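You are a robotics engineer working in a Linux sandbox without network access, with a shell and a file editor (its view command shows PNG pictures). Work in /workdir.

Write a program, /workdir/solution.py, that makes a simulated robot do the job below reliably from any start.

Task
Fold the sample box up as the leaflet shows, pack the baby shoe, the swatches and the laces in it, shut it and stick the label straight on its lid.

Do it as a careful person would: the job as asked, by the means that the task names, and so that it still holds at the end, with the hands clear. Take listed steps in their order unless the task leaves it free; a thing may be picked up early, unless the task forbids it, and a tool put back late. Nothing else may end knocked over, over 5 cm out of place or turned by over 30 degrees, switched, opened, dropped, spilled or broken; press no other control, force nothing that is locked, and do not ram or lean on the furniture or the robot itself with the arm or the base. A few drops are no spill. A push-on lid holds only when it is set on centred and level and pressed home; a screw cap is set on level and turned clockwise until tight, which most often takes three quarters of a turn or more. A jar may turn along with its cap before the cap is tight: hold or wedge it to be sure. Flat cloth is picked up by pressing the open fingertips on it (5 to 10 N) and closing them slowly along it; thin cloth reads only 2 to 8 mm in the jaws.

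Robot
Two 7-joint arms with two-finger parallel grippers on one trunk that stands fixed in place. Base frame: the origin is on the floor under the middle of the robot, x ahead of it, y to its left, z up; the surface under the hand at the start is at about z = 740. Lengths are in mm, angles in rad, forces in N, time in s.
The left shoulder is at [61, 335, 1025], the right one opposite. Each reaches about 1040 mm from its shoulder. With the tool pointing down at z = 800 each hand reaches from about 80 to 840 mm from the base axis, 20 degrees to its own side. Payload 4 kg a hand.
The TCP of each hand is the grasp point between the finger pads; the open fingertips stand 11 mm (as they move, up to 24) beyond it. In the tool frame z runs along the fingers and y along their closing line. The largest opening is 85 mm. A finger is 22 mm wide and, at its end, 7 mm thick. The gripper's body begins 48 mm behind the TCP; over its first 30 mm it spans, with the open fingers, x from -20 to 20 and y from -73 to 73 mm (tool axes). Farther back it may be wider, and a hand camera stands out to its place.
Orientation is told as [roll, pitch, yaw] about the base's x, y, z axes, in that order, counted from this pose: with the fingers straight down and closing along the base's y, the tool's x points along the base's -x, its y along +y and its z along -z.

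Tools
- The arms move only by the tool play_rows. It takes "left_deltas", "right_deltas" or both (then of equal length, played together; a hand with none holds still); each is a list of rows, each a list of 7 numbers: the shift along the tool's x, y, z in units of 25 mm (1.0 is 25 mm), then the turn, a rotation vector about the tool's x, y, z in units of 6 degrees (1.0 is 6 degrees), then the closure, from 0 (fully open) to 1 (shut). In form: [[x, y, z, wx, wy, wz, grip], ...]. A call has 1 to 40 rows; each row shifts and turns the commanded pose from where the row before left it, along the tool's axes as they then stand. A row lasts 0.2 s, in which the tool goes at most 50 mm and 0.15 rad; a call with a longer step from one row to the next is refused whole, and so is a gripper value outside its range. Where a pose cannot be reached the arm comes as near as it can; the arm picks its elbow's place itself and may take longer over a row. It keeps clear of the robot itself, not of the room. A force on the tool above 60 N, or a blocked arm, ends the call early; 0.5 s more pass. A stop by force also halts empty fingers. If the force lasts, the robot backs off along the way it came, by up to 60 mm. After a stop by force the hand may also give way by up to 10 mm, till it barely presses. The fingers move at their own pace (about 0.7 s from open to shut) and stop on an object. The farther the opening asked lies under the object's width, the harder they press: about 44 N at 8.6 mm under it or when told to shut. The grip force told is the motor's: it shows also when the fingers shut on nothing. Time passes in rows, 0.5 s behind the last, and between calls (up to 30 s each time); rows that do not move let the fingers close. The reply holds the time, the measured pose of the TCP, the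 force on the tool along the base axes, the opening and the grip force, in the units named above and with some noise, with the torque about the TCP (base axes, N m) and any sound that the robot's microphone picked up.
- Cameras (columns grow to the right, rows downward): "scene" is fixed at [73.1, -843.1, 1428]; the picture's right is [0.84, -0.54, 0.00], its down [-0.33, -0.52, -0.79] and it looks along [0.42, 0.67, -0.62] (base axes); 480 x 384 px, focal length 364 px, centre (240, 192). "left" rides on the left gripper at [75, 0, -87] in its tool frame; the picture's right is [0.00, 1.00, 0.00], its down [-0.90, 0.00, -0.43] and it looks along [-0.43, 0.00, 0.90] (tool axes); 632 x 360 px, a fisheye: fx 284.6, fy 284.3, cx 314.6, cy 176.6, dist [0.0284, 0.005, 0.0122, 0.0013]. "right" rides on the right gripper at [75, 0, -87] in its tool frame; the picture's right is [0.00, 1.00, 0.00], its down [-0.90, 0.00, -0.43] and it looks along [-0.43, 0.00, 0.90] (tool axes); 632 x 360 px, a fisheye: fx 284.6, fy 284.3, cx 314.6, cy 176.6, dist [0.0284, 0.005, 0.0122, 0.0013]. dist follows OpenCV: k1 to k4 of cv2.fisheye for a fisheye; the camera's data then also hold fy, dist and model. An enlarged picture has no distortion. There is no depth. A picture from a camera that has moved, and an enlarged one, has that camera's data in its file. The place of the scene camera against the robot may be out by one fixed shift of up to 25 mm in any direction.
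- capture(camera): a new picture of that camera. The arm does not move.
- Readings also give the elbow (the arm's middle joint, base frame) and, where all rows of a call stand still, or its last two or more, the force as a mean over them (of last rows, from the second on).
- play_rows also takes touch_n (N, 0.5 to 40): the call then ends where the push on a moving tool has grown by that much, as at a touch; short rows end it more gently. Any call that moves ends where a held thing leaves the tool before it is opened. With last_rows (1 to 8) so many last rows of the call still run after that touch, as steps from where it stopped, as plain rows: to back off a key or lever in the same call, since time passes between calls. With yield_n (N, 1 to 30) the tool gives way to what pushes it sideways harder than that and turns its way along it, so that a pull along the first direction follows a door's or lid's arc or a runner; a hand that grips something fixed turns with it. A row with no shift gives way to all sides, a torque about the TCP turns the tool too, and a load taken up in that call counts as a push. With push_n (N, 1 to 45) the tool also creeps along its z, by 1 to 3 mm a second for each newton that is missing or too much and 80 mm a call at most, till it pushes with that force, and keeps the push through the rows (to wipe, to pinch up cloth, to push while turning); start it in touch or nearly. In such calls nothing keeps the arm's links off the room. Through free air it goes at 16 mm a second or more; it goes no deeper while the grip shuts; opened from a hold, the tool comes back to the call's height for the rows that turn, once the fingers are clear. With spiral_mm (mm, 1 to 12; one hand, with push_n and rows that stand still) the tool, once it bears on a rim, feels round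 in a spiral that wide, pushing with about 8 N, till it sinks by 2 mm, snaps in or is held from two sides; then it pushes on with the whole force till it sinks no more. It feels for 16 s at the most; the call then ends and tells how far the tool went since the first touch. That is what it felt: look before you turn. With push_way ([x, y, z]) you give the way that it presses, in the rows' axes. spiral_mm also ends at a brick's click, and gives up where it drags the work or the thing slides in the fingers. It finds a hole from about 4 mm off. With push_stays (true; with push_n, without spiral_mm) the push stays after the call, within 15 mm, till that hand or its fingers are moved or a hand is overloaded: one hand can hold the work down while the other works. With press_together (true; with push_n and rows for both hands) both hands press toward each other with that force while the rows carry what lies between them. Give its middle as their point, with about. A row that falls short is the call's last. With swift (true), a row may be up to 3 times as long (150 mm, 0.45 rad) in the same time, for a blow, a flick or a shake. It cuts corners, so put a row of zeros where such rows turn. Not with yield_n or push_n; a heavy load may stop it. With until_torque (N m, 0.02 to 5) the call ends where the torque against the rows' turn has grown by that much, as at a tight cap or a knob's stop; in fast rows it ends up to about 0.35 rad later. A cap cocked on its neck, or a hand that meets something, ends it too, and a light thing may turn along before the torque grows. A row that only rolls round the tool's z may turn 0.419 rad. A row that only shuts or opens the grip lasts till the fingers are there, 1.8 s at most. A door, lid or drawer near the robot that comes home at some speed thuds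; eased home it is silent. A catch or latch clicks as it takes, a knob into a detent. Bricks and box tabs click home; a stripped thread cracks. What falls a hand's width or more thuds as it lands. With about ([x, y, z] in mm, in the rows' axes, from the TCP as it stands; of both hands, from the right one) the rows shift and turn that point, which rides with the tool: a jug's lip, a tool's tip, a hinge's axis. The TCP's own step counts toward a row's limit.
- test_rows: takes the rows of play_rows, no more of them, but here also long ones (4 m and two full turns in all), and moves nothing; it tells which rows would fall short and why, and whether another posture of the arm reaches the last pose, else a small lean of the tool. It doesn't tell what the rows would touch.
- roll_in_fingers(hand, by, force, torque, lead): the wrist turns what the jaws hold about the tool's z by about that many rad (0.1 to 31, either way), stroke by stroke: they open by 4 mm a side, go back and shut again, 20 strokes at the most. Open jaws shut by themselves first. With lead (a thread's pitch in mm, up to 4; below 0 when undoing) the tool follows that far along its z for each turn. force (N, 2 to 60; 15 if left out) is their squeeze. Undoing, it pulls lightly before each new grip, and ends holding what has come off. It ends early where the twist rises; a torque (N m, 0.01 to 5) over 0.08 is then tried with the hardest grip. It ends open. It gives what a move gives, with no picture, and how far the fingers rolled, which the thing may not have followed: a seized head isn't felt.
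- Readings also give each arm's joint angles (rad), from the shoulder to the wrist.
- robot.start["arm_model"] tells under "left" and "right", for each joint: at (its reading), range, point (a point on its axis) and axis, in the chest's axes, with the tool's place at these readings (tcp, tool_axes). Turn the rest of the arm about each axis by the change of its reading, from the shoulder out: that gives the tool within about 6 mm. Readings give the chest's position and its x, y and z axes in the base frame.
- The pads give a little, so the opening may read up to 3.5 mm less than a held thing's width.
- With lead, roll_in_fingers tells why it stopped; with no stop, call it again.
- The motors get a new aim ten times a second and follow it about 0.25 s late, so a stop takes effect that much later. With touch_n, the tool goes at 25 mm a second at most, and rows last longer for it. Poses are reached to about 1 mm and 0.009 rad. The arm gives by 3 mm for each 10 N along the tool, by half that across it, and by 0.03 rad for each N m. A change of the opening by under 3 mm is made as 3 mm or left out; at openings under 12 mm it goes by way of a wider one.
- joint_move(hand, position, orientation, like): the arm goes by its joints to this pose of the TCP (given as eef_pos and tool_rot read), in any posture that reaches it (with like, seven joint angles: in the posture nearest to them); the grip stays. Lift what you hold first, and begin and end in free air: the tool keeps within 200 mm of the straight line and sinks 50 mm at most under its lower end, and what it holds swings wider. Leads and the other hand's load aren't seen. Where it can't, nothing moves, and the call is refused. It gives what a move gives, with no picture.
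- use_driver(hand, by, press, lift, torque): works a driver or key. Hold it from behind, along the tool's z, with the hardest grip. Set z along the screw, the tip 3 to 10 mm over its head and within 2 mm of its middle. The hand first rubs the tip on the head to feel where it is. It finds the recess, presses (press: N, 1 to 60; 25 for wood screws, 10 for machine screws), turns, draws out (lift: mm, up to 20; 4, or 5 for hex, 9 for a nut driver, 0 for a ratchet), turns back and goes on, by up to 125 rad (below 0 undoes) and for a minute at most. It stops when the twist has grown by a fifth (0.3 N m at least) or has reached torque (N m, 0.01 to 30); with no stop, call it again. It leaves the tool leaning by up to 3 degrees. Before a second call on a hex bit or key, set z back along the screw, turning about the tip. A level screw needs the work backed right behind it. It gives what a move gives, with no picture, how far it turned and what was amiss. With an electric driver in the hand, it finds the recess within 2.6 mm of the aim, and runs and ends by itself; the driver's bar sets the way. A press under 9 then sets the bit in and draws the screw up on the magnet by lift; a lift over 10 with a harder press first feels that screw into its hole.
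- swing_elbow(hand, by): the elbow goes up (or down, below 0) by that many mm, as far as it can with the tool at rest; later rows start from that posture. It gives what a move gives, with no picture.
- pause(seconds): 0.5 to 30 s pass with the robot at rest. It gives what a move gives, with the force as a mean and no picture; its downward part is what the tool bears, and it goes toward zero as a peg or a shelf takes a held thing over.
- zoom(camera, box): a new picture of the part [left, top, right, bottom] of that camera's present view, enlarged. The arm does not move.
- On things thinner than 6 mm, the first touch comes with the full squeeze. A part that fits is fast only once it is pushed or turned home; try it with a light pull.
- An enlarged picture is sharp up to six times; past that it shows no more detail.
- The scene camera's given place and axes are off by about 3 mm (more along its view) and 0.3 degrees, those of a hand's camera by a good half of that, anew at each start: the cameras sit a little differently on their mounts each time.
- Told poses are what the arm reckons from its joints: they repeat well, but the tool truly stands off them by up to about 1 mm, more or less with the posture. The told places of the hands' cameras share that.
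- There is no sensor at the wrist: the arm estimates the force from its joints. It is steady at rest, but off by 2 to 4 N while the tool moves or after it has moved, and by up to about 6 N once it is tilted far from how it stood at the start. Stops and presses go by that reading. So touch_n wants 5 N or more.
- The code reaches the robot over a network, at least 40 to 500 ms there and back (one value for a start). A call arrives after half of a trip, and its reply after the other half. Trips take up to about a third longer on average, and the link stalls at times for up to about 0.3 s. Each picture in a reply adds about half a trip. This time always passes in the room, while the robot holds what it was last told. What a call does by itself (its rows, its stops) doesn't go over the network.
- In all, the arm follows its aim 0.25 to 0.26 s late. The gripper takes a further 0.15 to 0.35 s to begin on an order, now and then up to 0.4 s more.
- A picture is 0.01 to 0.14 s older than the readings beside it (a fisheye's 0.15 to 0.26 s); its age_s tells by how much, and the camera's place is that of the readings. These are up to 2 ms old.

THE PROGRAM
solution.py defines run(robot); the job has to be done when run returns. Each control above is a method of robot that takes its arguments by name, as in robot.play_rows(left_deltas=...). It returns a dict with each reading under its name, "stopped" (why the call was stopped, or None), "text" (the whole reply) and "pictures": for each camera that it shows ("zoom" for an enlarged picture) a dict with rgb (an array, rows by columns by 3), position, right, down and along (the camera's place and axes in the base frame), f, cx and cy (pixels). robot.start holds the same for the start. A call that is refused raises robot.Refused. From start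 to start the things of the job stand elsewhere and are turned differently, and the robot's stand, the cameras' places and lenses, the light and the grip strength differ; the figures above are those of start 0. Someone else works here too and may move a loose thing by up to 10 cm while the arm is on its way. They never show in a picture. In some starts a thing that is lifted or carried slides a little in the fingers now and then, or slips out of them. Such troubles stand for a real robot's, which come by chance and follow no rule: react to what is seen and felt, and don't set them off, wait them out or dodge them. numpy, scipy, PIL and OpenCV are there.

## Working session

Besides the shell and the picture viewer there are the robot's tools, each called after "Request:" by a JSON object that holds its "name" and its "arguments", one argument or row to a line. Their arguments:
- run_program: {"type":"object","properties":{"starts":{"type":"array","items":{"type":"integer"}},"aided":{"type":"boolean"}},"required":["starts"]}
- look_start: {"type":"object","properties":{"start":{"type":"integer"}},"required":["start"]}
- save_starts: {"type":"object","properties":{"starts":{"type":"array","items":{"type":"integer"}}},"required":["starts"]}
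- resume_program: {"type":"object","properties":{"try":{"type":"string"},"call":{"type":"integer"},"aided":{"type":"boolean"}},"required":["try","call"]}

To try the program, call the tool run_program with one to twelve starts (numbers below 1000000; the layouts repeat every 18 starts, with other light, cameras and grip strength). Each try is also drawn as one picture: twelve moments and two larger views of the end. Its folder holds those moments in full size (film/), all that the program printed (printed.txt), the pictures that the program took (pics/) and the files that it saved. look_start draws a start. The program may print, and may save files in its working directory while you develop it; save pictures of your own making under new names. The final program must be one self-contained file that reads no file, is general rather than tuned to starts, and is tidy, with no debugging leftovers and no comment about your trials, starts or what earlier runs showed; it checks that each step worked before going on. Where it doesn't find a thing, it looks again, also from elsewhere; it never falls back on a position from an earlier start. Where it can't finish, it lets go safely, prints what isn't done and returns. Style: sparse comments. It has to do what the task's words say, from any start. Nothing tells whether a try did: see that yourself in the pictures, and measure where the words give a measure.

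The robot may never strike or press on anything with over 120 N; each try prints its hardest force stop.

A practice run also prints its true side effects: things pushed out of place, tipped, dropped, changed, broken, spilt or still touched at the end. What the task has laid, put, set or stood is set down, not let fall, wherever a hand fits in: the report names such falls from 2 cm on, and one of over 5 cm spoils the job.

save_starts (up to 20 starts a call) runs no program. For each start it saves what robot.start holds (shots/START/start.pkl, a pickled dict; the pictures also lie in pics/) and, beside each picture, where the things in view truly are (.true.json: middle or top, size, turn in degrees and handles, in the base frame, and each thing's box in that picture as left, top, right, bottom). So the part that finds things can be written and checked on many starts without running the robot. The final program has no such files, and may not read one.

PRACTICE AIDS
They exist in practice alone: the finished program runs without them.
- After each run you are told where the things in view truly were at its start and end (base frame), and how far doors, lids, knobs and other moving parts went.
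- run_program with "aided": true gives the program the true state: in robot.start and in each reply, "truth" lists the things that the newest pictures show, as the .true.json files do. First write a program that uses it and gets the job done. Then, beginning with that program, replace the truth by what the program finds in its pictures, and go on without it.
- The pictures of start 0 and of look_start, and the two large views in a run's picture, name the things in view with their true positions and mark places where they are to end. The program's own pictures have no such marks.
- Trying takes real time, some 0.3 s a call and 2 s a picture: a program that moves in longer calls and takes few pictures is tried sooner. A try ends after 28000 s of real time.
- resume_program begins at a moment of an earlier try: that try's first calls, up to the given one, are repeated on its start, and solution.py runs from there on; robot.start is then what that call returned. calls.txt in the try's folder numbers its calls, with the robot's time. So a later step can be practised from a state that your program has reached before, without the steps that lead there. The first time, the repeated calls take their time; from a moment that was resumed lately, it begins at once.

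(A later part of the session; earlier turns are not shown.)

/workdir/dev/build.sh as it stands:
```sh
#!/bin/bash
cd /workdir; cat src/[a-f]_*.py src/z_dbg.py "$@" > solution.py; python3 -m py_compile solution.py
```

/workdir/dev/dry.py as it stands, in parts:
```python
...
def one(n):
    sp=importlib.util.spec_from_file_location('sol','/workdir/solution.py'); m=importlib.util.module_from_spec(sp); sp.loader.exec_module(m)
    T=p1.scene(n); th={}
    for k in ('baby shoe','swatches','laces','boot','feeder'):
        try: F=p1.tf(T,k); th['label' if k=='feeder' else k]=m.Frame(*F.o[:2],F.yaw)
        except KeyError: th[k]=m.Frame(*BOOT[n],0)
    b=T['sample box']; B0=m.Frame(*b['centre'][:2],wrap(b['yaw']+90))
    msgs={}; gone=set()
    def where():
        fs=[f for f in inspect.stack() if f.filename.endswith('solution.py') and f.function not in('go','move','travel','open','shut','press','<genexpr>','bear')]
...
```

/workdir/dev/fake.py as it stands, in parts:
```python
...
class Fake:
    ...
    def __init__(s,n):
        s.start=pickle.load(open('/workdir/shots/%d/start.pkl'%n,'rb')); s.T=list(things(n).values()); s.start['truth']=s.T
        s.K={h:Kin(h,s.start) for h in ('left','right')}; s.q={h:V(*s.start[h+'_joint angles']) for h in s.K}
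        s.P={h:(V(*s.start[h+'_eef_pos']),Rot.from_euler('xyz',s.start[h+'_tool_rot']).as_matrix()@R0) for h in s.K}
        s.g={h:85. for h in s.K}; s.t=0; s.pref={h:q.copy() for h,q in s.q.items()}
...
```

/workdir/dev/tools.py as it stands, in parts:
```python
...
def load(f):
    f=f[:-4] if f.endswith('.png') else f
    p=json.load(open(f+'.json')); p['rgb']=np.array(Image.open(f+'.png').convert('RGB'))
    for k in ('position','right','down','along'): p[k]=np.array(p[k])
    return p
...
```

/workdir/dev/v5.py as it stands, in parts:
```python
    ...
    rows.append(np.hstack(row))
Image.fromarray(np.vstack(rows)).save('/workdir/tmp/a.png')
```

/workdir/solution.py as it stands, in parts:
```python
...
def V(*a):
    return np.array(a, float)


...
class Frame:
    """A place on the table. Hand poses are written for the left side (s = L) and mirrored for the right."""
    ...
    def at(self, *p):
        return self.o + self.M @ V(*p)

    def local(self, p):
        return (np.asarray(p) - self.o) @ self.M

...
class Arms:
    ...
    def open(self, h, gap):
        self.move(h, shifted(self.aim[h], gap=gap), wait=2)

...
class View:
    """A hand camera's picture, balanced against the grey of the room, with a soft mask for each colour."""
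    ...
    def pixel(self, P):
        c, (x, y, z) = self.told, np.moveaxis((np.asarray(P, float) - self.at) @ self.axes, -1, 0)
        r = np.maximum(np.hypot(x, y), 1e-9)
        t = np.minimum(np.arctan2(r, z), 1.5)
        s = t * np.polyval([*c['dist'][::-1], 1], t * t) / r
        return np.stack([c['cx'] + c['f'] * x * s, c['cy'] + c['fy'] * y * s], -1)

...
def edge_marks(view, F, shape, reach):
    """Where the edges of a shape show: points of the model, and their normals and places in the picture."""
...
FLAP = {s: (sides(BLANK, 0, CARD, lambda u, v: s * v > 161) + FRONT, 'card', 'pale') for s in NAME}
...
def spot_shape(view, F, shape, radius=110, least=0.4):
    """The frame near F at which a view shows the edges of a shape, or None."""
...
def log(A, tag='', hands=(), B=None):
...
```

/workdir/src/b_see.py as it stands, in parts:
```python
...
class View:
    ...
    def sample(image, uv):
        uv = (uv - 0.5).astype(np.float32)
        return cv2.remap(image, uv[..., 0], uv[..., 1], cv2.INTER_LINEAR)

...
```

Request:
{"name": "run_program", "arguments": {
  "starts": [12,1,3,5],
  "aided": true
}}

```text
start 12: the program crashed; ended at 88 s after 39 calls; force stops 0; side effects: sample box lid is still touched; sample box left dust is still touched; picture: runs/043_start12/film.png
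truly, at the start (base frame, mm): sample box middle [532.0, 60.0, 741.0], turned -81.0 degrees; baby shoe middle [625.0, -255.0, 762.0], turned -11.0 degrees; sample box inside top [536.0, 60.0, 743.0], turned -81.0 degrees; swatches middle [333.0, -173.0, 748.0], turned 163.0 degrees; laces middle [340.0, 398.0, 749.0], turned -23.0 degrees; label middle [623.0, 323.0, 815.0], turned -94.0 degrees; label feeder middle [660.0, 321.0, 777.0], turned -94.0 degrees; sample box left inner wall middle [500.0, 259.0, 741.0], turned to 0.0 degrees (shut 90.0, open 0.0); sample box left wall top middle [506.0, 222.0, 741.0], turned to 0.0 degrees (shut 90.0, open 0.0); sample box left outer wall middle [512.0, 186.0, 741.0], turned to 0.0 degrees (shut 90.0, open 0.0); sample box right wall top middle [559.0, -103.0, 741.0], turned to 0.0 degrees (shut 90.0, open 0.0); sample box left back ear middle [609.0, 192.0, 741.0], turned to 0.0 degrees (shut 90.0, open 0.0); sample box right inner wall middle [565.0, -139.0, 741.0], turned to 0.0 degrees (shut 90.0, open 0.0); sample box right outer wall middle [553.0, -66.0, 741.0], turned to 0.0 degrees (shut 90.0, open 0.0); sample box right front ear middle [456.0, -73.0, 741.0], turned to -0.0 degrees (shut 90.0, open 0.0); sample box right back ear middle [647.0, -42.0, 741.0], turned to 0.0 degrees (shut 90.0, open 0.0)
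truly, at the end (base frame, mm): sample box middle [459.0, -13.0, 742.0], turned -91.0 degrees; baby shoe middle [625.0, -255.0, 762.0], turned -11.0 degrees; sample box inside top [463.0, -13.0, 743.0], turned -91.0 degrees; swatches middle [333.0, -173.0, 748.0], turned 163.0 degrees; laces middle [340.0, 398.0, 749.0], turned -23.0 degrees; label middle [623.0, 323.0, 815.0], turned -94.0 degrees; sample box left lid wing middle [550.0, 93.0, 868.0], turned to 0.3 degrees (shut 90.0, open 0.0); sample box tuck flap middle [584.0, -15.0, 952.0], turned to 0.2 degrees (shut 90.0, open 0.0); sample box lid middle [548.0, -14.0, 867.0], turned to -22.8 degrees (shut 90.0, open 0.0); sample box right lid wing middle [547.0, -122.0, 868.0], turned to 0.0 degrees (shut 90.0, open 0.0); sample box left back ear middle [525.0, 105.0, 774.0], turned to 0.0 degrees (shut 90.0, open 0.0); sample box right front ear middle [389.0, -130.0, 774.0], turned to -1.2 degrees (shut 90.0, open 0.0); sample box back wall middle [523.0, -14.0, 776.0], turned to 89.7 degrees (shut 90.0, open 0.0); sample box right back ear middle [522.0, -132.0, 774.0], turned to -0.0 degrees (shut 90.0, open 0.0); sample box right wall top middle [457.0, -178.0, 742.0], turned to 0.0 degrees (shut 90.0, open 0.0); sample box right outer wall middle [457.0, -140.0, 742.0], turned to 0.2 degrees (shut 90.0, open 0.0)
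truly, parts that move: sample box left inner wall turns from 90 (shut) to 0 (open) degrees: 0 at the start, 0 to 0 on the way, 0 at the end; sample box left wall top turns from 90 (shut) to 0 (open) degrees: 0 at the start, 0 to 0 on the way, -0 at the end; sample box left outer wall turns from 90 (shut) to 0 (open) degrees: 0 at the start, 0 to 0 on the way, 0 at the end; sample box right wall top turns from 90 (shut) to 0 (open) degrees: 0 at the start, 0 to 0 on the way, 0 at the end; sample box left back ear turns from 90 (shut) to 0 (open) degrees: 0 at the start, 0 to 0 on the way, 0 at the end; sample box right inner wall turns from 90 (shut) to 0 (open) degrees: 0 at the start, 0 to 0 on the way, -0 at the end; sample box right outer wall turns from 90 (shut) to 0 (open) degrees: 0 at the start, -1.9 to 0.9 on the way, 0.2 at the end; sample box right front ear turns from 90 (shut) to 0 (open) degrees: -0 at the start, -10 to -0 on the way, -1.2 at the end
Traceback (most recent call last):
  File "solution.py", line 1311, in run
    B = fold_box(A, table)
  File "solution.py", line 947, in fold_box
    B = fold_side(A, D, R)
  File "solution.py", line 898, in fold_side
    B, _ = find_box(A, s, B, FLAP[s], 165)
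           ~~~~~~~~^^^^^^^^^^^^^^^^^^^^^^^
  File "solution.py", line 794, in find_box
    F = spot_shape(view, B, shape)
  File "solution.py", line 543, in spot_shape
    score, F = search([view], look, F, radius, range(-18, 19, 3), 3)
               ~~~~~~^^^^^^^^^^^^^^^^^^^^^^^^^^^^^^^^^^^^^^^^^^^^^^^
  File "solution.py", line 384, in search
    score = score + cv2.matchTemplate(plan, k, cv2.TM_CCORR)
                    ~~~~~~~~~~~~~~~~~^^^^^^^^^^^^^^^^^^^^^^^
cv2.error: OpenCV(4.12.0) /io/opencv/modules/imgproc/src/templmatch.cpp:1168: error: (-215:Assertion failed) (depth == CV_8U || depth == CV_32F) && type == _templ.type() && _img.dims() <= 2 in function 'matchTemplate'

start 1: the program crashed; ended at 88 s after 39 calls; force stops 0; side effects: sample box lid is still touched; sample box left dust is still touched; picture: runs/043_start1/film.png
truly, at the start (base frame, mm): sample box middle [467.0, 71.0, 741.0], turned -92.0 degrees; baby shoe middle [435.0, -240.0, 762.0], turned 10.0 degrees; sample box inside top [471.0, 71.0, 743.0], turned -92.0 degrees; swatches middle [554.0, -245.0, 748.0], turned -8.0 degrees; laces middle [346.0, 261.0, 749.0], turned 169.0 degrees; label middle [607.0, 314.0, 815.0], turned -95.0 degrees; sample box right inner wall middle [459.0, -131.0, 741.0], turned to 0.0 degrees (shut 90.0, open 0.0); sample box right wall top middle [461.0, -94.0, 741.0], turned to 0.0 degrees (shut 90.0, open 0.0); sample box right outer wall middle [462.0, -57.0, 741.0], turned to 0.0 degrees (shut 90.0, open 0.0); sample box right back ear middle [559.0, -51.0, 741.0], turned to 0.0 degrees (shut 90.0, open 0.0); sample box left inner wall middle [474.0, 272.0, 741.0], turned to 0.0 degrees (shut 90.0, open 0.0); sample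 box left wall top middle [473.0, 235.0, 741.0], turned to 0.0 degrees (shut 90.0, open 0.0); sample box left outer wall middle [472.0, 198.0, 741.0], turned to 0.0 degrees (shut 90.0, open 0.0); sample box right lid wing middle [658.0, -44.0, 741.0], turned to 0.0 degrees (shut 90.0, open 0.0); sample box right front ear middle [366.0, -44.0, 741.0], turned to -0.0 degrees (shut 90.0, open 0.0); label feeder middle [644.0, 311.0, 777.0], turned -95.0 degrees
truly, at the end (base frame, mm): sample box middle [528.0, 41.0, 742.0], turned -63.0 degrees; baby shoe middle [435.0, -240.0, 762.0], turned 10.0 degrees; sample box inside top [532.0, 43.0, 743.0], turned -63.0 degrees; swatches middle [554.0, -245.0, 748.0], turned -8.0 degrees; laces middle [346.0, 261.0, 749.0], turned 169.0 degrees; label middle [607.0, 314.0, 815.0], turned -95.0 degrees; sample box left lid wing middle [562.0, 178.0, 868.0], turned to -0.6 degrees (shut 90.0, open 0.0); sample box tuck flap middle [641.0, 98.0, 953.0], turned to 0.2 degrees (shut 90.0, open 0.0); sample box lid middle [609.0, 82.0, 867.0], turned to -20.6 degrees (shut 90.0, open 0.0); sample box right lid wing middle [658.0, -14.0, 868.0], turned to 0.0 degrees (shut 90.0, open 0.0); sample box left back ear middle [533.0, 177.0, 774.0], turned to 0.1 degrees (shut 90.0, open 0.0); sample box back wall middle [586.0, 71.0, 776.0], turned to 87.8 degrees (shut 90.0, open 0.0); sample box right front ear middle [521.0, -95.0, 774.0], turned to -1.2 degrees (shut 90.0, open 0.0); sample box right back ear middle [640.0, -35.0, 774.0], turned to -1.5 degrees (shut 90.0, open 0.0); sample box right wall top middle [602.0, -106.0, 743.0], turned to 1.7 degrees (shut 90.0, open 0.0); sample box right inner wall middle [618.0,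 -139.0, 746.0], turned to 1.7 degrees (shut 90.0, open 0.0)
truly, parts that move: sample box right inner wall turns from 90 (shut) to 0 (open) degrees: 0 at the start, 0 to 1.7 on the way, 1.7 at the end; sample box right wall top turns from 90 (shut) to 0 (open) degrees: 0 at the start, 0 to 2.6 on the way, 1.7 at the end; sample box right outer wall turns from 90 (shut) to 0 (open) degrees: 0 at the start, -1.9 to 2.1 on the way, 1.7 at the end; sample box right back ear turns from 90 (shut) to 0 (open) degrees: 0 at the start, -2 to 0 on the way, -1.5 at the end; sample box left inner wall turns from 90 (shut) to 0 (open) degrees: 0 at the start, 0 to 0 on the way, 0 at the end; sample box left wall top turns from 90 (shut) to 0 (open) degrees: 0 at the start, 0 to 0 on the way, -0 at the end; sample box left outer wall turns from 90 (shut) to 0 (open) degrees: 0 at the start, 0 to 0 on the way, 0 at the end; sample box right lid wing turns from 90 (shut) to 0 (open) degrees: 0 at the start, 0 to 0 on the way, 0 at the end
Traceback (most recent call last):
  File "solution.py", line 1311, in run
    B = fold_box(A, table)
  File "solution.py", line 947, in fold_box
    B = fold_side(A, D, R)
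  File "solution.py", line 898, in fold_side
    B, _ = find_box(A, s, B, FLAP[s], 165)
           ~~~~~~~~^^^^^^^^^^^^^^^^^^^^^^^
  File "solution.py", line 794, in find_box
    F = spot_shape(view, B, shape)
  File "solution.py", line 543, in spot_shape
    score, F = search([view], look, F, radius, range(-18, 19, 3), 3)
               ~~~~~~^^^^^^^^^^^^^^^^^^^^^^^^^^^^^^^^^^^^^^^^^^^^^^^
  File "solution.py", line 384, in search
    score = score + cv2.matchTemplate(plan, k, cv2.TM_CCORR)
                    ~~~~~~~~~~~~~~~~~^^^^^^^^^^^^^^^^^^^^^^^
cv2.error: OpenCV(4.12.0) /io/opencv/modules/imgproc/src/templmatch.cpp:1168: error: (-215:Assertion failed) (depth == CV_8U || depth == CV_32F) && type == _templ.type() && _img.dims() <= 2 in function 'matchTemplate'

start 3: the program crashed; ended at 90 s after 39 calls; force stops 0; side effects: sample box lid is still touched; sample box left dust is still touched; picture: runs/043_start3/film.png
truly, at the start (base frame, mm): sample box middle [384.0, -5.0, 741.0], turned -86.0 degrees; baby shoe middle [252.0, -309.0, 762.0], turned 159.0 degrees; sample box inside top [388.0, -5.0, 743.0], turned -86.0 degrees; swatches middle [540.0, -271.0, 748.0], turned 115.0 degrees; laces middle [423.0, 364.0, 749.0], turned 156.0 degrees; label middle [555.0, 222.0, 815.0], turned -67.0 degrees; sample box left back ear middle [474.0, 120.0, 741.0], turned to 0.0 degrees (shut 90.0, open 0.0); sample box left wall top middle [374.0, 160.0, 741.0], turned to 0.0 degrees (shut 90.0, open 0.0); sample box left outer wall middle [377.0, 122.0, 741.0], turned to 0.0 degrees (shut 90.0, open 0.0); sample box right inner wall middle [397.0, -206.0, 741.0], turned to 0.0 degrees (shut 90.0, open 0.0); sample box left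 inner wall middle [372.0, 196.0, 741.0], turned to 0.0 degrees (shut 90.0, open 0.0); sample box right wall top middle [395.0, -169.0, 741.0], turned to 0.0 degrees (shut 90.0, open 0.0); label feeder middle [589.0, 236.0, 777.0], turned -67.0 degrees; sample box right back ear middle [488.0, -117.0, 741.0], turned to 0.0 degrees (shut 90.0, open 0.0); sample box right outer wall middle [392.0, -132.0, 741.0], turned to 0.0 degrees (shut 90.0, open 0.0); sample box left lid wing middle [573.0, 114.0, 741.0], turned to 0.0 degrees (shut 90.0, open 0.0)
truly, at the end (base frame, mm): sample box middle [410.0, -82.0, 742.0], turned -87.0 degrees; baby shoe middle [252.0, -309.0, 762.0], turned 159.0 degrees; sample box inside top [414.0, -82.0, 743.0], turned -87.0 degrees; swatches middle [540.0, -271.0, 748.0], turned 115.0 degrees; laces middle [423.0, 364.0, 749.0], turned 156.0 degrees; label middle [555.0, 222.0, 815.0], turned -67.0 degrees; sample box left lid wing middle [495.0, 30.0, 868.0], turned to -0.1 degrees (shut 90.0, open 0.0); sample box tuck flap middle [536.0, -75.0, 952.0], turned to 0.2 degrees (shut 90.0, open 0.0); sample box lid middle [500.0, -77.0, 867.0], turned to -20.6 degrees (shut 90.0, open 0.0); sample box left back ear middle [469.0, 40.0, 774.0], turned to 0.0 degrees (shut 90.0, open 0.0); sample box right lid wing middle [506.0, -184.0, 868.0], turned to 0.1 degrees (shut 90.0, open 0.0); sample box back wall middle [475.0, -78.0, 776.0], turned to 87.8 degrees (shut 90.0, open 0.0); sample box right front ear middle [348.0, -204.0, 774.0], turned to -1.1 degrees (shut 90.0, open 0.0); sample box right back ear middle [481.0, -197.0, 774.0], turned to 0.0 degrees (shut 90.0, open 0.0); sample box right wall top middle [418.0, -246.0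, 742.0], turned to -0.0 degrees (shut 90.0, open 0.0); sample box right inner wall middle [420.0, -283.0, 742.0], turned to -0.0 degrees (shut 90.0, open 0.0)
truly, parts that move: sample box left back ear turns from 90 (shut) to 0 (open) degrees: 0 at the start, 0 to 0 on the way, 0 at the end; sample box left wall top turns from 90 (shut) to 0 (open) degrees: 0 at the start, 0 to 0 on the way, 0 at the end; sample box left outer wall turns from 90 (shut) to 0 (open) degrees: 0 at the start, 0 to 0 on the way, 0 at the end; sample box right inner wall turns from 90 (shut) to 0 (open) degrees: 0 at the start, 0 to 0 on the way, -0 at the end; sample box left inner wall turns from 90 (shut) to 0 (open) degrees: 0 at the start, 0 to 0 on the way, 0 at the end; sample box right wall top turns from 90 (shut) to 0 (open) degrees: 0 at the start, 0 to 0 on the way, -0 at the end; sample box right back ear turns from 90 (shut) to 0 (open) degrees: 0 at the start, 0 to 0 on the way, 0 at the end; sample box right outer wall turns from 90 (shut) to 0 (open) degrees: 0 at the start, -1.9 to 0.7 on the way, 0.1 at the end
Traceback (most recent call last):
  File "solution.py", line 1311, in run
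    B = fold_box(A, table)
  File "solution.py", line 947, in fold_box
    B = fold_side(A, D, R)
  File "solution.py", line 898, in fold_side
    B, _ = find_box(A, s, B, FLAP[s], 165)
           ~~~~~~~~^^^^^^^^^^^^^^^^^^^^^^^
  File "solution.py", line 794, in find_box
    F = spot_shape(view, B, shape)
  File "solution.py", line 543, in spot_shape
    score, F = search([view], look, F, radius, range(-18, 19, 3), 3)
               ~~~~~~^^^^^^^^^^^^^^^^^^^^^^^^^^^^^^^^^^^^^^^^^^^^^^^
  File "solution.py", line 384, in search
    score = score + cv2.matchTemplate(plan, k, cv2.TM_CCORR)
                    ~~~~~~~~~~~~~~~~~^^^^^^^^^^^^^^^^^^^^^^^
cv2.error: OpenCV(4.12.0) /io/opencv/modules/imgproc/src/templmatch.cpp:1168: error: (-215:Assertion failed) (depth == CV_8U || depth == CV_32F) && type == _templ.type() && _img.dims() <= 2 in function 'matchTemplate'

start 5: the program crashed; ended at 91 s after 39 calls; force stops 0; side effects: sample box lid is still touched; sample box left dust is still touched; picture: runs/043_start5/film.png
truly, at the start (base frame, mm): sample box middle [510.0, 13.0, 741.0], turned -109.0 degrees; baby shoe middle [478.0, -330.0, 762.0], turned 98.0 degrees; sample box inside top [514.0, 12.0, 743.0], turned -109.0 degrees; swatches middle [622.0, -310.0, 748.0], turned -54.0 degrees; laces middle [457.0, 311.0, 749.0], turned 53.0 degrees; label middle [546.0, 346.0, 815.0], turned -74.0 degrees; sample box right inner wall middle [444.0, -177.0, 741.0], turned to 0.0 degrees (shut 90.0, open 0.0); sample box right back ear middle [562.0, -131.0, 741.0], turned to 0.0 degrees (shut 90.0, open 0.0); sample box right wall top middle [456.0, -143.0, 741.0], turned to 0.0 degrees (shut 90.0, open 0.0); sample box right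 outer wall middle [468.0, -107.0, 741.0], turned to 0.0 degrees (shut 90.0, open 0.0); sample box right lid wing middle [659.0, -153.0, 741.0], turned to 0.0 degrees (shut 90.0, open 0.0); football boot middle [583.0, -458.0, 775.0], turned 90.0 degrees; sample box right front ear middle [380.0, -67.0, 741.0], turned to -0.0 degrees (shut 90.0, open 0.0); sample box back wall middle [603.0, -20.0, 741.0], turned to -0.0 degrees (shut 90.0, open 0.0); sample box left front ear middle [458.0, 157.0, 741.0], turned to -0.0 degrees (shut 90.0, open 0.0); sample box lid middle [694.0, -51.0, 741.0], turned to -0.0 degrees (shut 90.0, open 0.0)
truly, at the end (base frame, mm): sample box middle [471.0, -2.0, 742.0], turned -90.0 degrees; baby shoe middle [478.0, -330.0, 762.0], turned 98.0 degrees; sample box inside top [475.0, -2.0, 743.0], turned -90.0 degrees; swatches middle [622.0, -310.0, 748.0], turned -54.0 degrees; laces middle [457.0, 311.0, 749.0], turned 53.0 degrees; label middle [546.0, 346.0, 815.0], turned -74.0 degrees; sample box left lid wing middle [562.0, 105.0, 867.0], turned to 0.1 degrees (shut 90.0, open 0.0); sample box tuck flap middle [598.0, -3.0, 952.0], turned to 0.1 degrees (shut 90.0, open 0.0); sample box lid middle [561.0, -3.0, 867.0], turned to -23.5 degrees (shut 90.0, open 0.0); sample box right lid wing middle [560.0, -110.0, 867.0], turned to 0.0 degrees (shut 90.0, open 0.0); sample box left back ear middle [536.0, 116.0, 774.0], turned to 0.1 degrees (shut 90.0, open 0.0); sample box back wall middle [536.0, -3.0, 776.0], turned to 89.9 degrees (shut 90.0, open 0.0); sample box right front ear middle [402.0, -121.0, 774.0], turned to -1.2 degrees (shut 90.0, open 0.0); sample box right back ear middle [535.0, -121.0, 774.0], turned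 to 0.0 degrees (shut 90.0, open 0.0); sample box right wall top middle [470.0, -167.0, 742.0], turned to -0.0 degrees (shut 90.0, open 0.0); sample box right outer wall middle [471.0, -130.0, 742.0], turned to 0.2 degrees (shut 90.0, open 0.0)
truly, parts that move: sample box right inner wall turns from 90 (shut) to 0 (open) degrees: 0 at the start, 0 to 0 on the way, -0 at the end; sample box right back ear turns from 90 (shut) to 0 (open) degrees: 0 at the start, 0 to 0 on the way, 0 at the end; sample box right wall top turns from 90 (shut) to 0 (open) degrees: 0 at the start, 0 to 0 on the way, -0 at the end; sample box right outer wall turns from 90 (shut) to 0 (open) degrees: 0 at the start, -1.8 to 0.6 on the way, 0.2 at the end; sample box right lid wing turns from 90 (shut) to 0 (open) degrees: 0 at the start, 0 to 0 on the way, 0 at the end; sample box right front ear turns from 90 (shut) to 0 (open) degrees: -0 at the start, -9.7 to -0 on the way, -1.2 at the end; sample box back wall turns from 90 (shut) to 0 (open) degrees: -0 at the start, -0.7 to 132.5 on the way, 89.9 at the end; sample box left front ear turns from 90 (shut) to 0 (open) degrees: -0 at the start, -0 to -0 on the way, -0 at the end
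Traceback (most recent call last):
  File "solution.py", line 1311, in run
    B = fold_box(A, table)
  File "solution.py", line 947, in fold_box
    B = fold_side(A, D, R)
  File "solution.py", line 898, in fold_side
    B, _ = find_box(A, s, B, FLAP[s], 165)
           ~~~~~~~~^^^^^^^^^^^^^^^^^^^^^^^
  File "solution.py", line 794, in find_box
    F = spot_shape(view, B, shape)
  File "solution.py", line 543, in spot_shape
    score, F = search([view], look, F, radius, range(-18, 19, 3), 3)
               ~~~~~~^^^^^^^^^^^^^^^^^^^^^^^^^^^^^^^^^^^^^^^^^^^^^^^
  File "solution.py", line 384, in search
    score = score + cv2.matchTemplate(plan, k, cv2.TM_CCORR)
                    ~~~~~~~~~~~~~~~~~^^^^^^^^^^^^^^^^^^^^^^^
cv2.error: OpenCV(4.12.0) /io/opencv/modules/imgproc/src/templmatch.cpp:1168: error: (-215:Assertion failed) (depth == CV_8U || depth == CV_32F) && type == _templ.type() && _img.dims() <= 2 in function 'matchTemplate'
```

```bash
cd /workdir; sed -i 's/cv2.matchTemplate(plan, k, cv2.TM_CCORR)/cv2.matchTemplate(plan, k.astype(np.float32), cv2.TM_CCORR)/' src/b_see.py; dev/build.sh; cat runs/043_start12/log.txt; ls runs/043_start12/pics; cat dev/tools.py; grep -h -E "survey|place|blank|pinched|push" runs/043_start{1,3,5}/log.txt
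```

```text
   spot blank 0.84 (535.0,60.0,9.0) T(532,60,9)
   spot blank 0.85 (530.0,55.0,9.0) T(532,60,9)
   spot baby shoe 0.99 (626.0,-239.0,86.0) T(625,-255,79)
   spot swatches 0.96 (333.7,-171.9,-110.0) T(333,-173,-107)
   spot laces 0.77 (339.1,396.3,158.0) T(340,398,-23)
   spot boot 0.83 (489.3,-401.4,7.0) T(483,-408,-180)
   spot label 0.93 (623.0,323.0,-4.0) T(623,323,-4)
   survey 6 276.00 (532.0,60.1,9.2) [0.7, -1.0, 1.4, -0.0, -0.2, -0.0] [-1.4, -1.0, -2.2, -0.2, -0.0, -0.1] 
   place -11.47 460.00 -10.00 0 29.32 316.25 610.91 
   blank (531.6,60.2,9.6) 123 96 T(532,60,9)
push -1.5 t30 r[-136.5 -31.0 0.0] d[8 -1 1] f[-11 1 2] l[11.0 -24.6 5.2] d[-11 3 -17] f[6 -2 28] box0,-0,-1/0
peeled t33 r[-81.3 -31.2 67.1] d[2 -0 -4] f[-4 -1 8] box0,-0,-1/0 F80
pinched 64 t41 r[-83.4 -49.8 40.7] d[1 -0 -1] f[1 -0 0] w2.7 box0,-0,-1/0 F64
lid t52 r[-96.7 -51.4 335.2] d[1 1 -1] f[1 -0 1] w2.7 l[220.6 62.4 190.2] d[-0 -0 1] f[-2 -5 -0] w2.7 box-3,-2,-1/22 F20
carried t56 r[-59.0 -39.6 170.3] d[-0 -0 -1] f[-2 -4 2] w3.0 l[152.4 73.8 320.2] d[-1 -2 2] f[0 -2 -3] w3.0 box-19,10,0/23 F139 B27 RFe-4
carried t69 r[-65.4 -51.8 113.0] d[1 2 1] f[-3 -3 -1] w2.7 l[111.5 63.7 245.2] d[-1 -2 -2] f[1 -2 0] w3.0 box-2,-2,0/2 F93 B69 Lid5 RFe-1
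carried t71 r[-72.8 -50.9 45.6] d[1 1 -2] f[-1 -3 4] w2.7 l[17.8 63.7 174.8] d[0 -2 -1] f[-1 -1 -0] w3.0 box-1,-2,0/0 F81 B104 Lid2
carried t73 r[-75.7 -52.1 44.7] d[1 2 -2] f[-2 -6 4] w2.7 l[-1.5 64.1 160.7] d[-1 -2 -5] f[-2 1 7] w3.0 box-1,-3,0/0 F76 B132 Lid-32
carried t78 r[-58.6 -51.0 45.0] d[2 1 -1] f[-4 -2 2] w3.0 l[138.7 63.6 153.4] d[-1 -2 -2] f[1 -1 2] w3.0 box-3,-2,0/0 F101 B86 Lid-36
carried t79 r[-64.8 -50.8 45.7] d[1 1 -1] f[-2 -3 4] w3.0 l[107.3 63.0 171.9] d[0 -1 -0] f[-0 -2 -1] w3.0 box-1,-2,-1/0 F91 B88 Lid-19
000_left.json
000_left.png
000_right.json
000_right.png
000_scene.json
000_scene.png
004_left.json
004_left.png
005_right.json
005_right.png
009_left.json
009_left.png
010_right.json
010_right.png
014_left.json
014_left.png
015_right.json
015_right.png
051_right.json
051_right.png
import sys,json,pickle,glob
sys.path.insert(0,'/workdir/dev')
from core import *
exec(open('/workdir/dev/cam.py').read())
from PIL import Image, ImageDraw
def load(f):
    f=f[:-4] if f.endswith('.png') else f
    p=json.load(open(f+'.json')); p['rgb']=np.array(Image.open(f+'.png').convert('RGB'))
    for k in ('position','right','down','along'): p[k]=np.array(p[k])
    return p
def plane(pic,o,ex,ey,xr,yr,s):
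    xs=np.arange(xr[0],xr[1],1/s); ys=np.arange(yr[0],yr[1],1/s)
    X,Y=np.meshgrid(xs,ys)
    P=np.asarray(o)+X[...,None]*np.asarray(ex)+Y[...,None]*np.asarray(ey)
    uv=project(pic,P).astype(np.float32)
    return cv2.remap(pic['rgb'],uv[...,0]-.5,uv[...,1]-.5,cv2.INTER_CUBIC)
def grid(img,xr,yr,s,step=20):
    im=Image.fromarray(img); d=ImageDraw.Draw(im,'RGBA')
    for x in range(int(np.ceil(xr[0]/step))*step,int(xr[1]),step):
        d.line([((x-xr[0])*s,0),((x-xr[0])*s,im.height)],fill=(0,0,255,50)); d.text(((x-xr[0])*s+1,0),str(x),fill=(255,0,0))
    for y in range(int(np.ceil(yr[0]/step))*step,int(yr[1]),step):
        d.line([(0,(y-yr[0])*s),(im.width,(y-yr[0])*s)],fill=(0,0,255,50)); d.text((0,(y-yr[0])*s+1),str(y),fill=(255,0,0))
    return im
   spot blank 0.83 (465.0,70.0,-3.0) T(467,71,-2)
   spot blank 0.85 (470.0,70.0,-3.0) T(467,71,-2)
   survey 6 276.00 (466.5,70.5,-2.2) [0.2, 1.0, 1.6, -0.2, -0.1, 0.2] [-0.4, 1.2, 0.4, -0.3, -0.0, 0.1] 
   place 17.83 530.00 40.00 27 7.67 275.38 649.46 
   blank (465.5,70.3,-1.8) 121 95 T(467,71,-2)
push -2.3 t30 r[-135.7 -30.9 0.3] d[8 -1 -0] f[-13 -1 2] l[9.2 -25.0 5.1] d[-9 3 -15] f[6 -2 26] box1,1,-0/0
pinched 64 t42 r[-83.0 -50.2 41.1] d[0 0 -1] f[-1 -4 3] w3.1 box1,1,-0/0 F63
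   spot blank 0.86 (385.0,0.0,3.0) T(384,-5,4)
   spot blank 0.84 (385.0,-5.0,3.0) T(384,-5,4)
   survey 6 228.00 (385.3,-4.0,3.5) [1.6, 0.4, 1.8, -0.1, 0.1, -0.1] [1.4, -1.9, 2.3, -0.1, -0.0, 0.0] 
   place 1.76 410.00 -80.00 3 14.00 279.44 539.84 
   blank (384.4,-4.5,3.7) 121 97 T(384,-5,4)
push -0.7 t29 r[-137.3 -32.3 0.1] d[9 1 -0] f[-15 -1 6] l[10.5 -25.5 5.3] d[-9 5 -15] f[6 -1 27] box-0,-1,0/0
pinched 64 t41 r[-84.2 -50.8 41.3] d[1 1 -1] f[-4 0 2] w2.9 box1,-1,0/0 F64
   spot blank 0.83 (510.0,10.0,-18.0) T(510,13,-19)
   spot blank 0.83 (510.0,15.0,-21.0) T(510,13,-19)
   survey 6 376.00 (510.2,13.4,-19.2) [3.2, -0.1, 0.6, -0.0, -0.2, -0.1] [0.9, -0.7, -1.2, -0.2, -0.0, -0.0] 
   place -0.41 471.00 0.00 0 7.58 328.59 622.54 
   blank (510.6,13.6,-19.2) 109 96 T(510,13,-19)
push -1.2 t31 r[-136.8 -30.8 0.0] d[10 -1 -1] f[-15 0 2] l[10.4 -25.1 5.1] d[-11 2 -18] f[9 -2 21] box-0,-1,0/0
pinched 64 t42 r[-83.7 -50.1 40.9] d[1 0 -1] f[-2 0 -2] w2.7 box-0,-1,0/0 F64
```

```bash
cd /workdir; cat > dev/off.py <<'E'
"""Offline helpers on a try's pictures."""
import sys,json,re,glob,importlib.util,os,time
import numpy as np,cv2
from PIL import Image
sp=importlib.util.spec_from_file_location('sol','/workdir/solution.py'); m=importlib.util.module_from_spec(sp); sp.loader.exec_module(m)
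m.out=print
def pic(f):
    f=f[:-4] if f.endswith('.png') else f
    p=json.load(open(f+'.json')); p['rgb']=np.array(Image.open(f+'.png').convert('RGB')); return p
def mounts(d):
    ln=[l for l in open(d+'/log.txt') if 'survey' in l]
    if not ln: return {1:np.zeros(6),-1:np.zeros(6)}
    a,b=re.findall(r'\[.*?\]',ln[-1]); return {1:np.array(eval(a)),-1:np.array(eval(b))}
def view(f):
    h=1 if 'left' in os.path.basename(f) else -1
    p=pic(f); v=m.View(p,h,mounts(os.path.dirname(os.path.dirname(f)))[h]); v.rgb=p['rgb']; return v
def draw(v,F,shape,k=2,pts=()):
    im=cv2.resize(v.rgb,None,fx=k,fy=k,interpolation=cv2.INTER_CUBIC)
    if F is not None and shape is not None:
        eye=F.local(v.at)[:2]
        for a,b,lo,hi in shape[0]:
            t=b-a; w=lo if (eye-a)@m.V(t[1],-t[0])>0 else hi
            uv=v.pixel([F.at(*(a+t*s),w) for s in np.linspace(0,1,9)])*k
            cv2.polylines(im,[np.round((uv-.5)*16).astype(np.int32)],False,(0,255,0),1,cv2.LINE_AA,4)
        for p in m.edge_marks(v,F,shape,3)[2]: cv2.circle(im,tuple(np.round(p*k-.5).astype(int).tolist()),1,(255,0,0),-1)
    for p in pts: cv2.circle(im,tuple(np.round(v.pixel(F.at(*p))*k-.5).astype(int).tolist()),2,(0,0,255),-1)
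    return im
def sheet(ims,cols=2,f='/workdir/tmp/a.png'):
    ims=list(ims)+[np.zeros_like(ims[0])]*(-len(ims)%cols)
    Image.fromarray(np.vstack([np.hstack(ims[i:i+cols]) for i in range(0,len(ims),cols)])).save(f)
E
cat > tmp/t1.py <<'E'
import sys; sys.path.insert(0,'/workdir/dev')
from off import *
ims=[]
for s,D,T in ((12,(460,-10,0),(459,-13,-1)),(1,(530,40,27),(528,41,27)),(3,(410,-80,3),(410,-82,3)),(5,(471,0,0),(471,-2,0))):
    v=view(sorted(glob.glob('/workdir/runs/043_start%d/pics/*.png'%s))[-1]); t=time.time()
    F=m.spot_shape(v,m.Frame(*D),m.FLAP[-1]); print(T,time.time()-t); ims.append(draw(v,F or m.Frame(*T),m.FLAP[-1],1.25))
sheet(ims)
E
python3 tmp/t1.py
```

```text
   spot shape 0.6 0.79 (459.3,-12.6,-1.0) 
(459, -13, -1) 0.1709432601928711
   spot shape 0.6 0.82 (528.1,38.8,26.6) 
(528, 41, 27) 0.10784459114074707
   spot shape 0.7 0.83 (410.9,-81.7,2.9) 
(410, -82, 3) 0.12676286697387695
   spot shape 0.7 0.82 (472.7,-2.1,-0.7) 
(471, -2, 0) 0.10735535621643066
```

View /workdir/tmp/a.png

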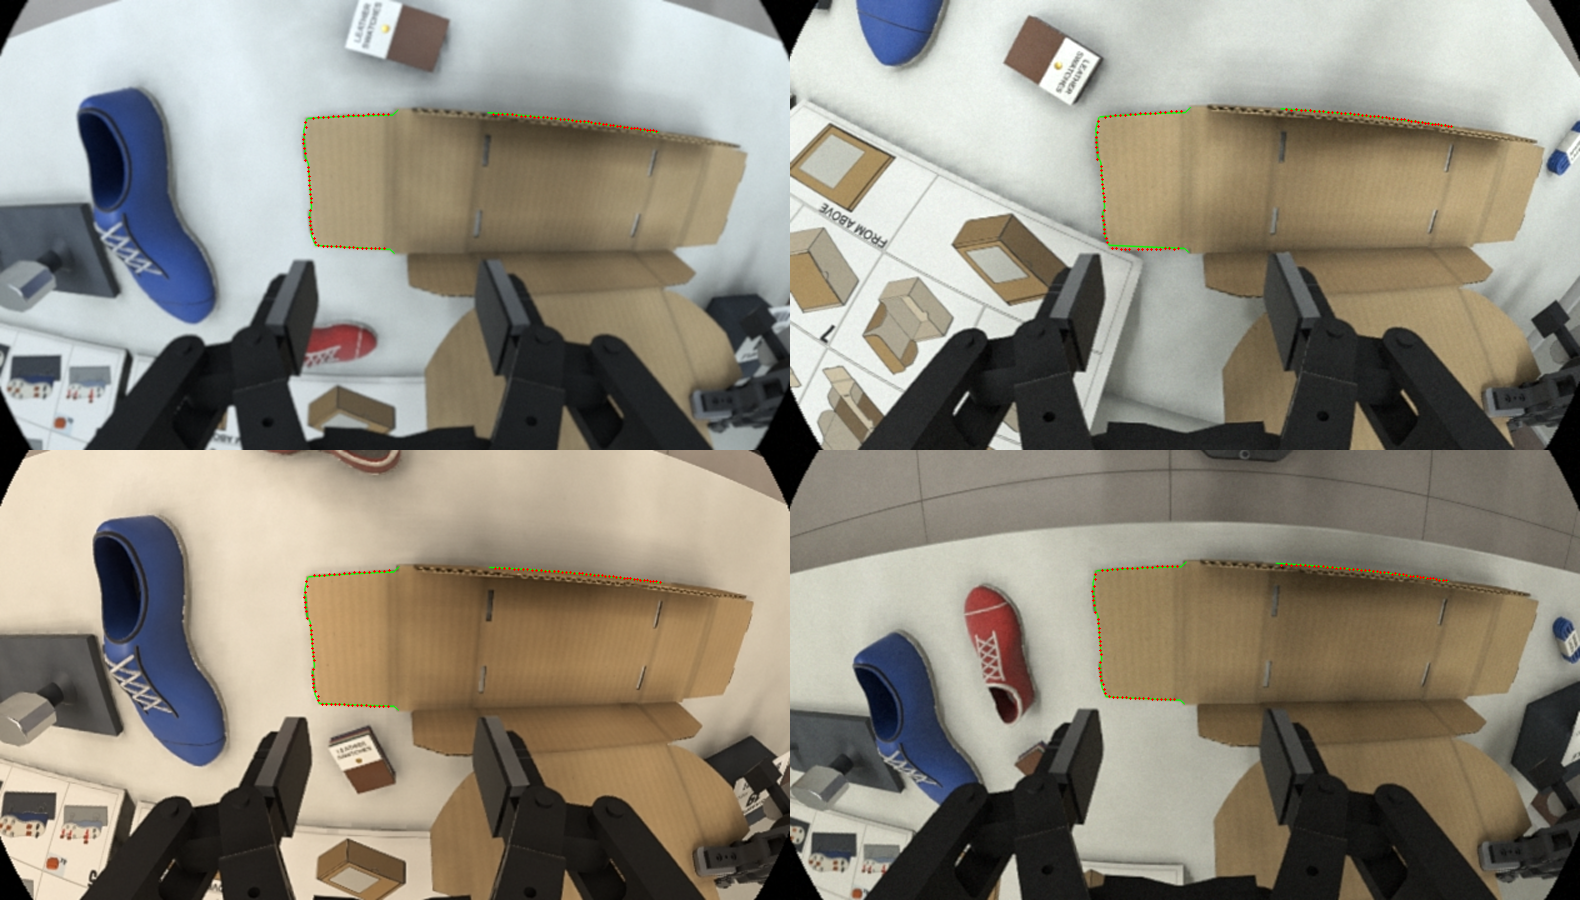

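```bash
cd /workdir; python3 - <<'E'
import json,glob
for s in range(18):
    T={}
    for f in glob.glob('shots/%d/**/*.true.json'%s,recursive=True):
        d=json.load(open(f)); d=d if isinstance(d,list) else d.get('things',d)
        for t in d: T[t['name']]=t
    print(s,[(k,[round(x) for x in t.get('centre',t.get('top'))],t.get('size'),t.get('yaw')) for k,t in T.items() if not any(w in k for w in('sample','shoe','swatch','laces','label'))])
E
cat > tmp/t2.py <<'E'
import sys; sys.path.insert(0,'/workdir/dev')
from off import *
ims=[]
for s in (12,1,3,5):
    v=view('/workdir/runs/043_start%d/pics/009_left.png'%s if 0 else sorted(glob.glob('/workdir/runs/043_start%d/pics/*right.png'%s))[2])
    g=np.arange(-200,201)*2.
    P=np.dstack(np.broadcast_arrays(600-g[:,None],-g-100,740.))
    im=m.View.sample(v.rgb,v.pixel(P)).copy()
    for x in range(300,1001,100): cv2.line(im,(0,(600-x)//2+200),(400,(600-x)//2+200),(0,0,255),1); cv2.putText(im,str(x),(0,(600-x)//2+200),0,.4,(255,0,0))
    for y in range(-400,301,100): cv2.line(im,((-100-y)//2+200,0),((-100-y)//2+200,400),(0,0,255),1); cv2.putText(im,str(y),((-100-y)//2+200,10),0,.4,(255,0,0))
    ims.append(im)
sheet(ims,4)
E
python3 tmp/t2.py
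```

```text
0 [('football boot', [483, -558, 775], [97.0, 255.0, 70.0], 90.0)]
1 []
2 []
3 []
4 [('leaflet', [734, -362, 873], [420.0, 193.0, 265.0], -92.0)]
5 [('football boot', [583, -458, 775], [97.0, 255.0, 70.0], 90.0)]
6 []
7 [('leaflet', [739, -425, 873], [420.0, 193.0, 265.0], -90.0)]
8 [('football boot', [483, -458, 775], [97.0, 255.0, 70.0], 90.0), ('leaflet', [742, -367, 873], [420.0, 193.0, 265.0], -91.0)]
9 []
10 []
11 []
12 []
13 [('leaflet', [739, -459, 873], [420.0, 193.0, 265.0], -90.0)]
14 []
15 []
16 []
17 [('leaflet', [779, -409, 873], [420.0, 193.0, 265.0], -86.0), ('football boot', [483, -508, 775], [97.0, 255.0, 70.0], 90.0)]
```

View /workdir/tmp/a.png

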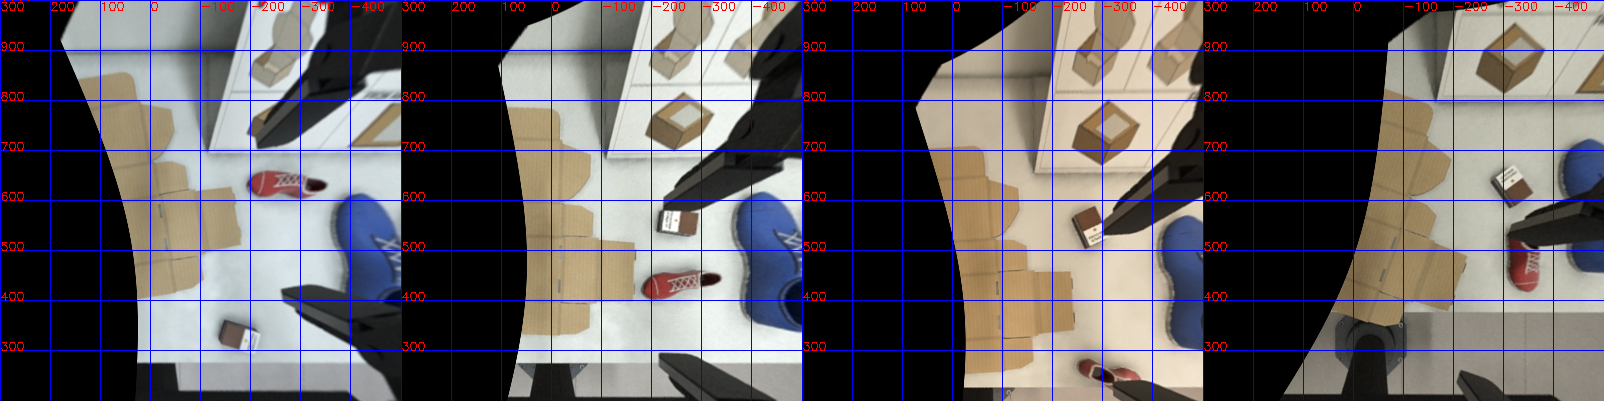

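```bash
cd /workdir; ls runs | tr '\n' ' '; ls runs/04[12]_start8/pics 2>/dev/null | head -20; cat > tmp/t2.py <<'E'
import sys; sys.path.insert(0,'/workdir/dev')
from off import *
import pickle
ims=[]
for s in range(18):
    st=pickle.load(open('/workdir/shots/%d/start.pkl'%s,'rb')); p=st['pictures']['scene']
    g=np.arange(-130,130)*3.
    P=np.dstack(np.broadcast_arrays(620-g[:,None],-g-200,740.))
    c=(P-p['position'])@np.column_stack([p['right'],p['down'],p['along']])
    uv=c[...,:2]/c[...,2:]*p['f']+(p['cx'],p['cy'])
    im=m.View.sample(np.ascontiguousarray(p['rgb']),uv).copy()
    for x in range(300,1001,100): cv2.line(im,(0,(620-x)//3+130),(20,(620-x)//3+130),(0,0,255),1); cv2.putText(im,str(x),(0,(620-x)//3+130),0,.35,(255,0,0))
    cv2.putText(im,str(s),(230,15),0,.5,(255,0,0))
    ims.append(im)
sheet(ims,6)
E
python3 tmp/t2.py
```

```text
002_start2 003_start1 004_start1 005_start12 006_start1 007_start1 008_start1 009_start10 010_start10 011_start10 012_start10 013_start1 013_start14 013_start16 014_start13 014_start14 014_start16 014_start8 015_start14 015_start15 016_start14 016_start15 017_start15 018_start14 018_start15 019_start12 019_start8 020_start12 020_start8 021_start12 021_start8 022_start12 023_start12 023_start8 024_start12 024_start3 025_start12 025_start3 026_start12 027_start12 028_start12 029_start12 030_start1 030_start12 030_start16 030_start6 031_start1 032_start12 033_start12 034_start10 034_start12 034_start14 034_start16 034_start2 035_start12 036_start12 037_start12 037_start14 037_start16 039_start14 039_start32 039_start50 039_start68 040_start12 041_start12 042_start10 042_start13 042_start2 042_start5 042_start9 043_start1 043_start12 043_start3 043_start5 
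```

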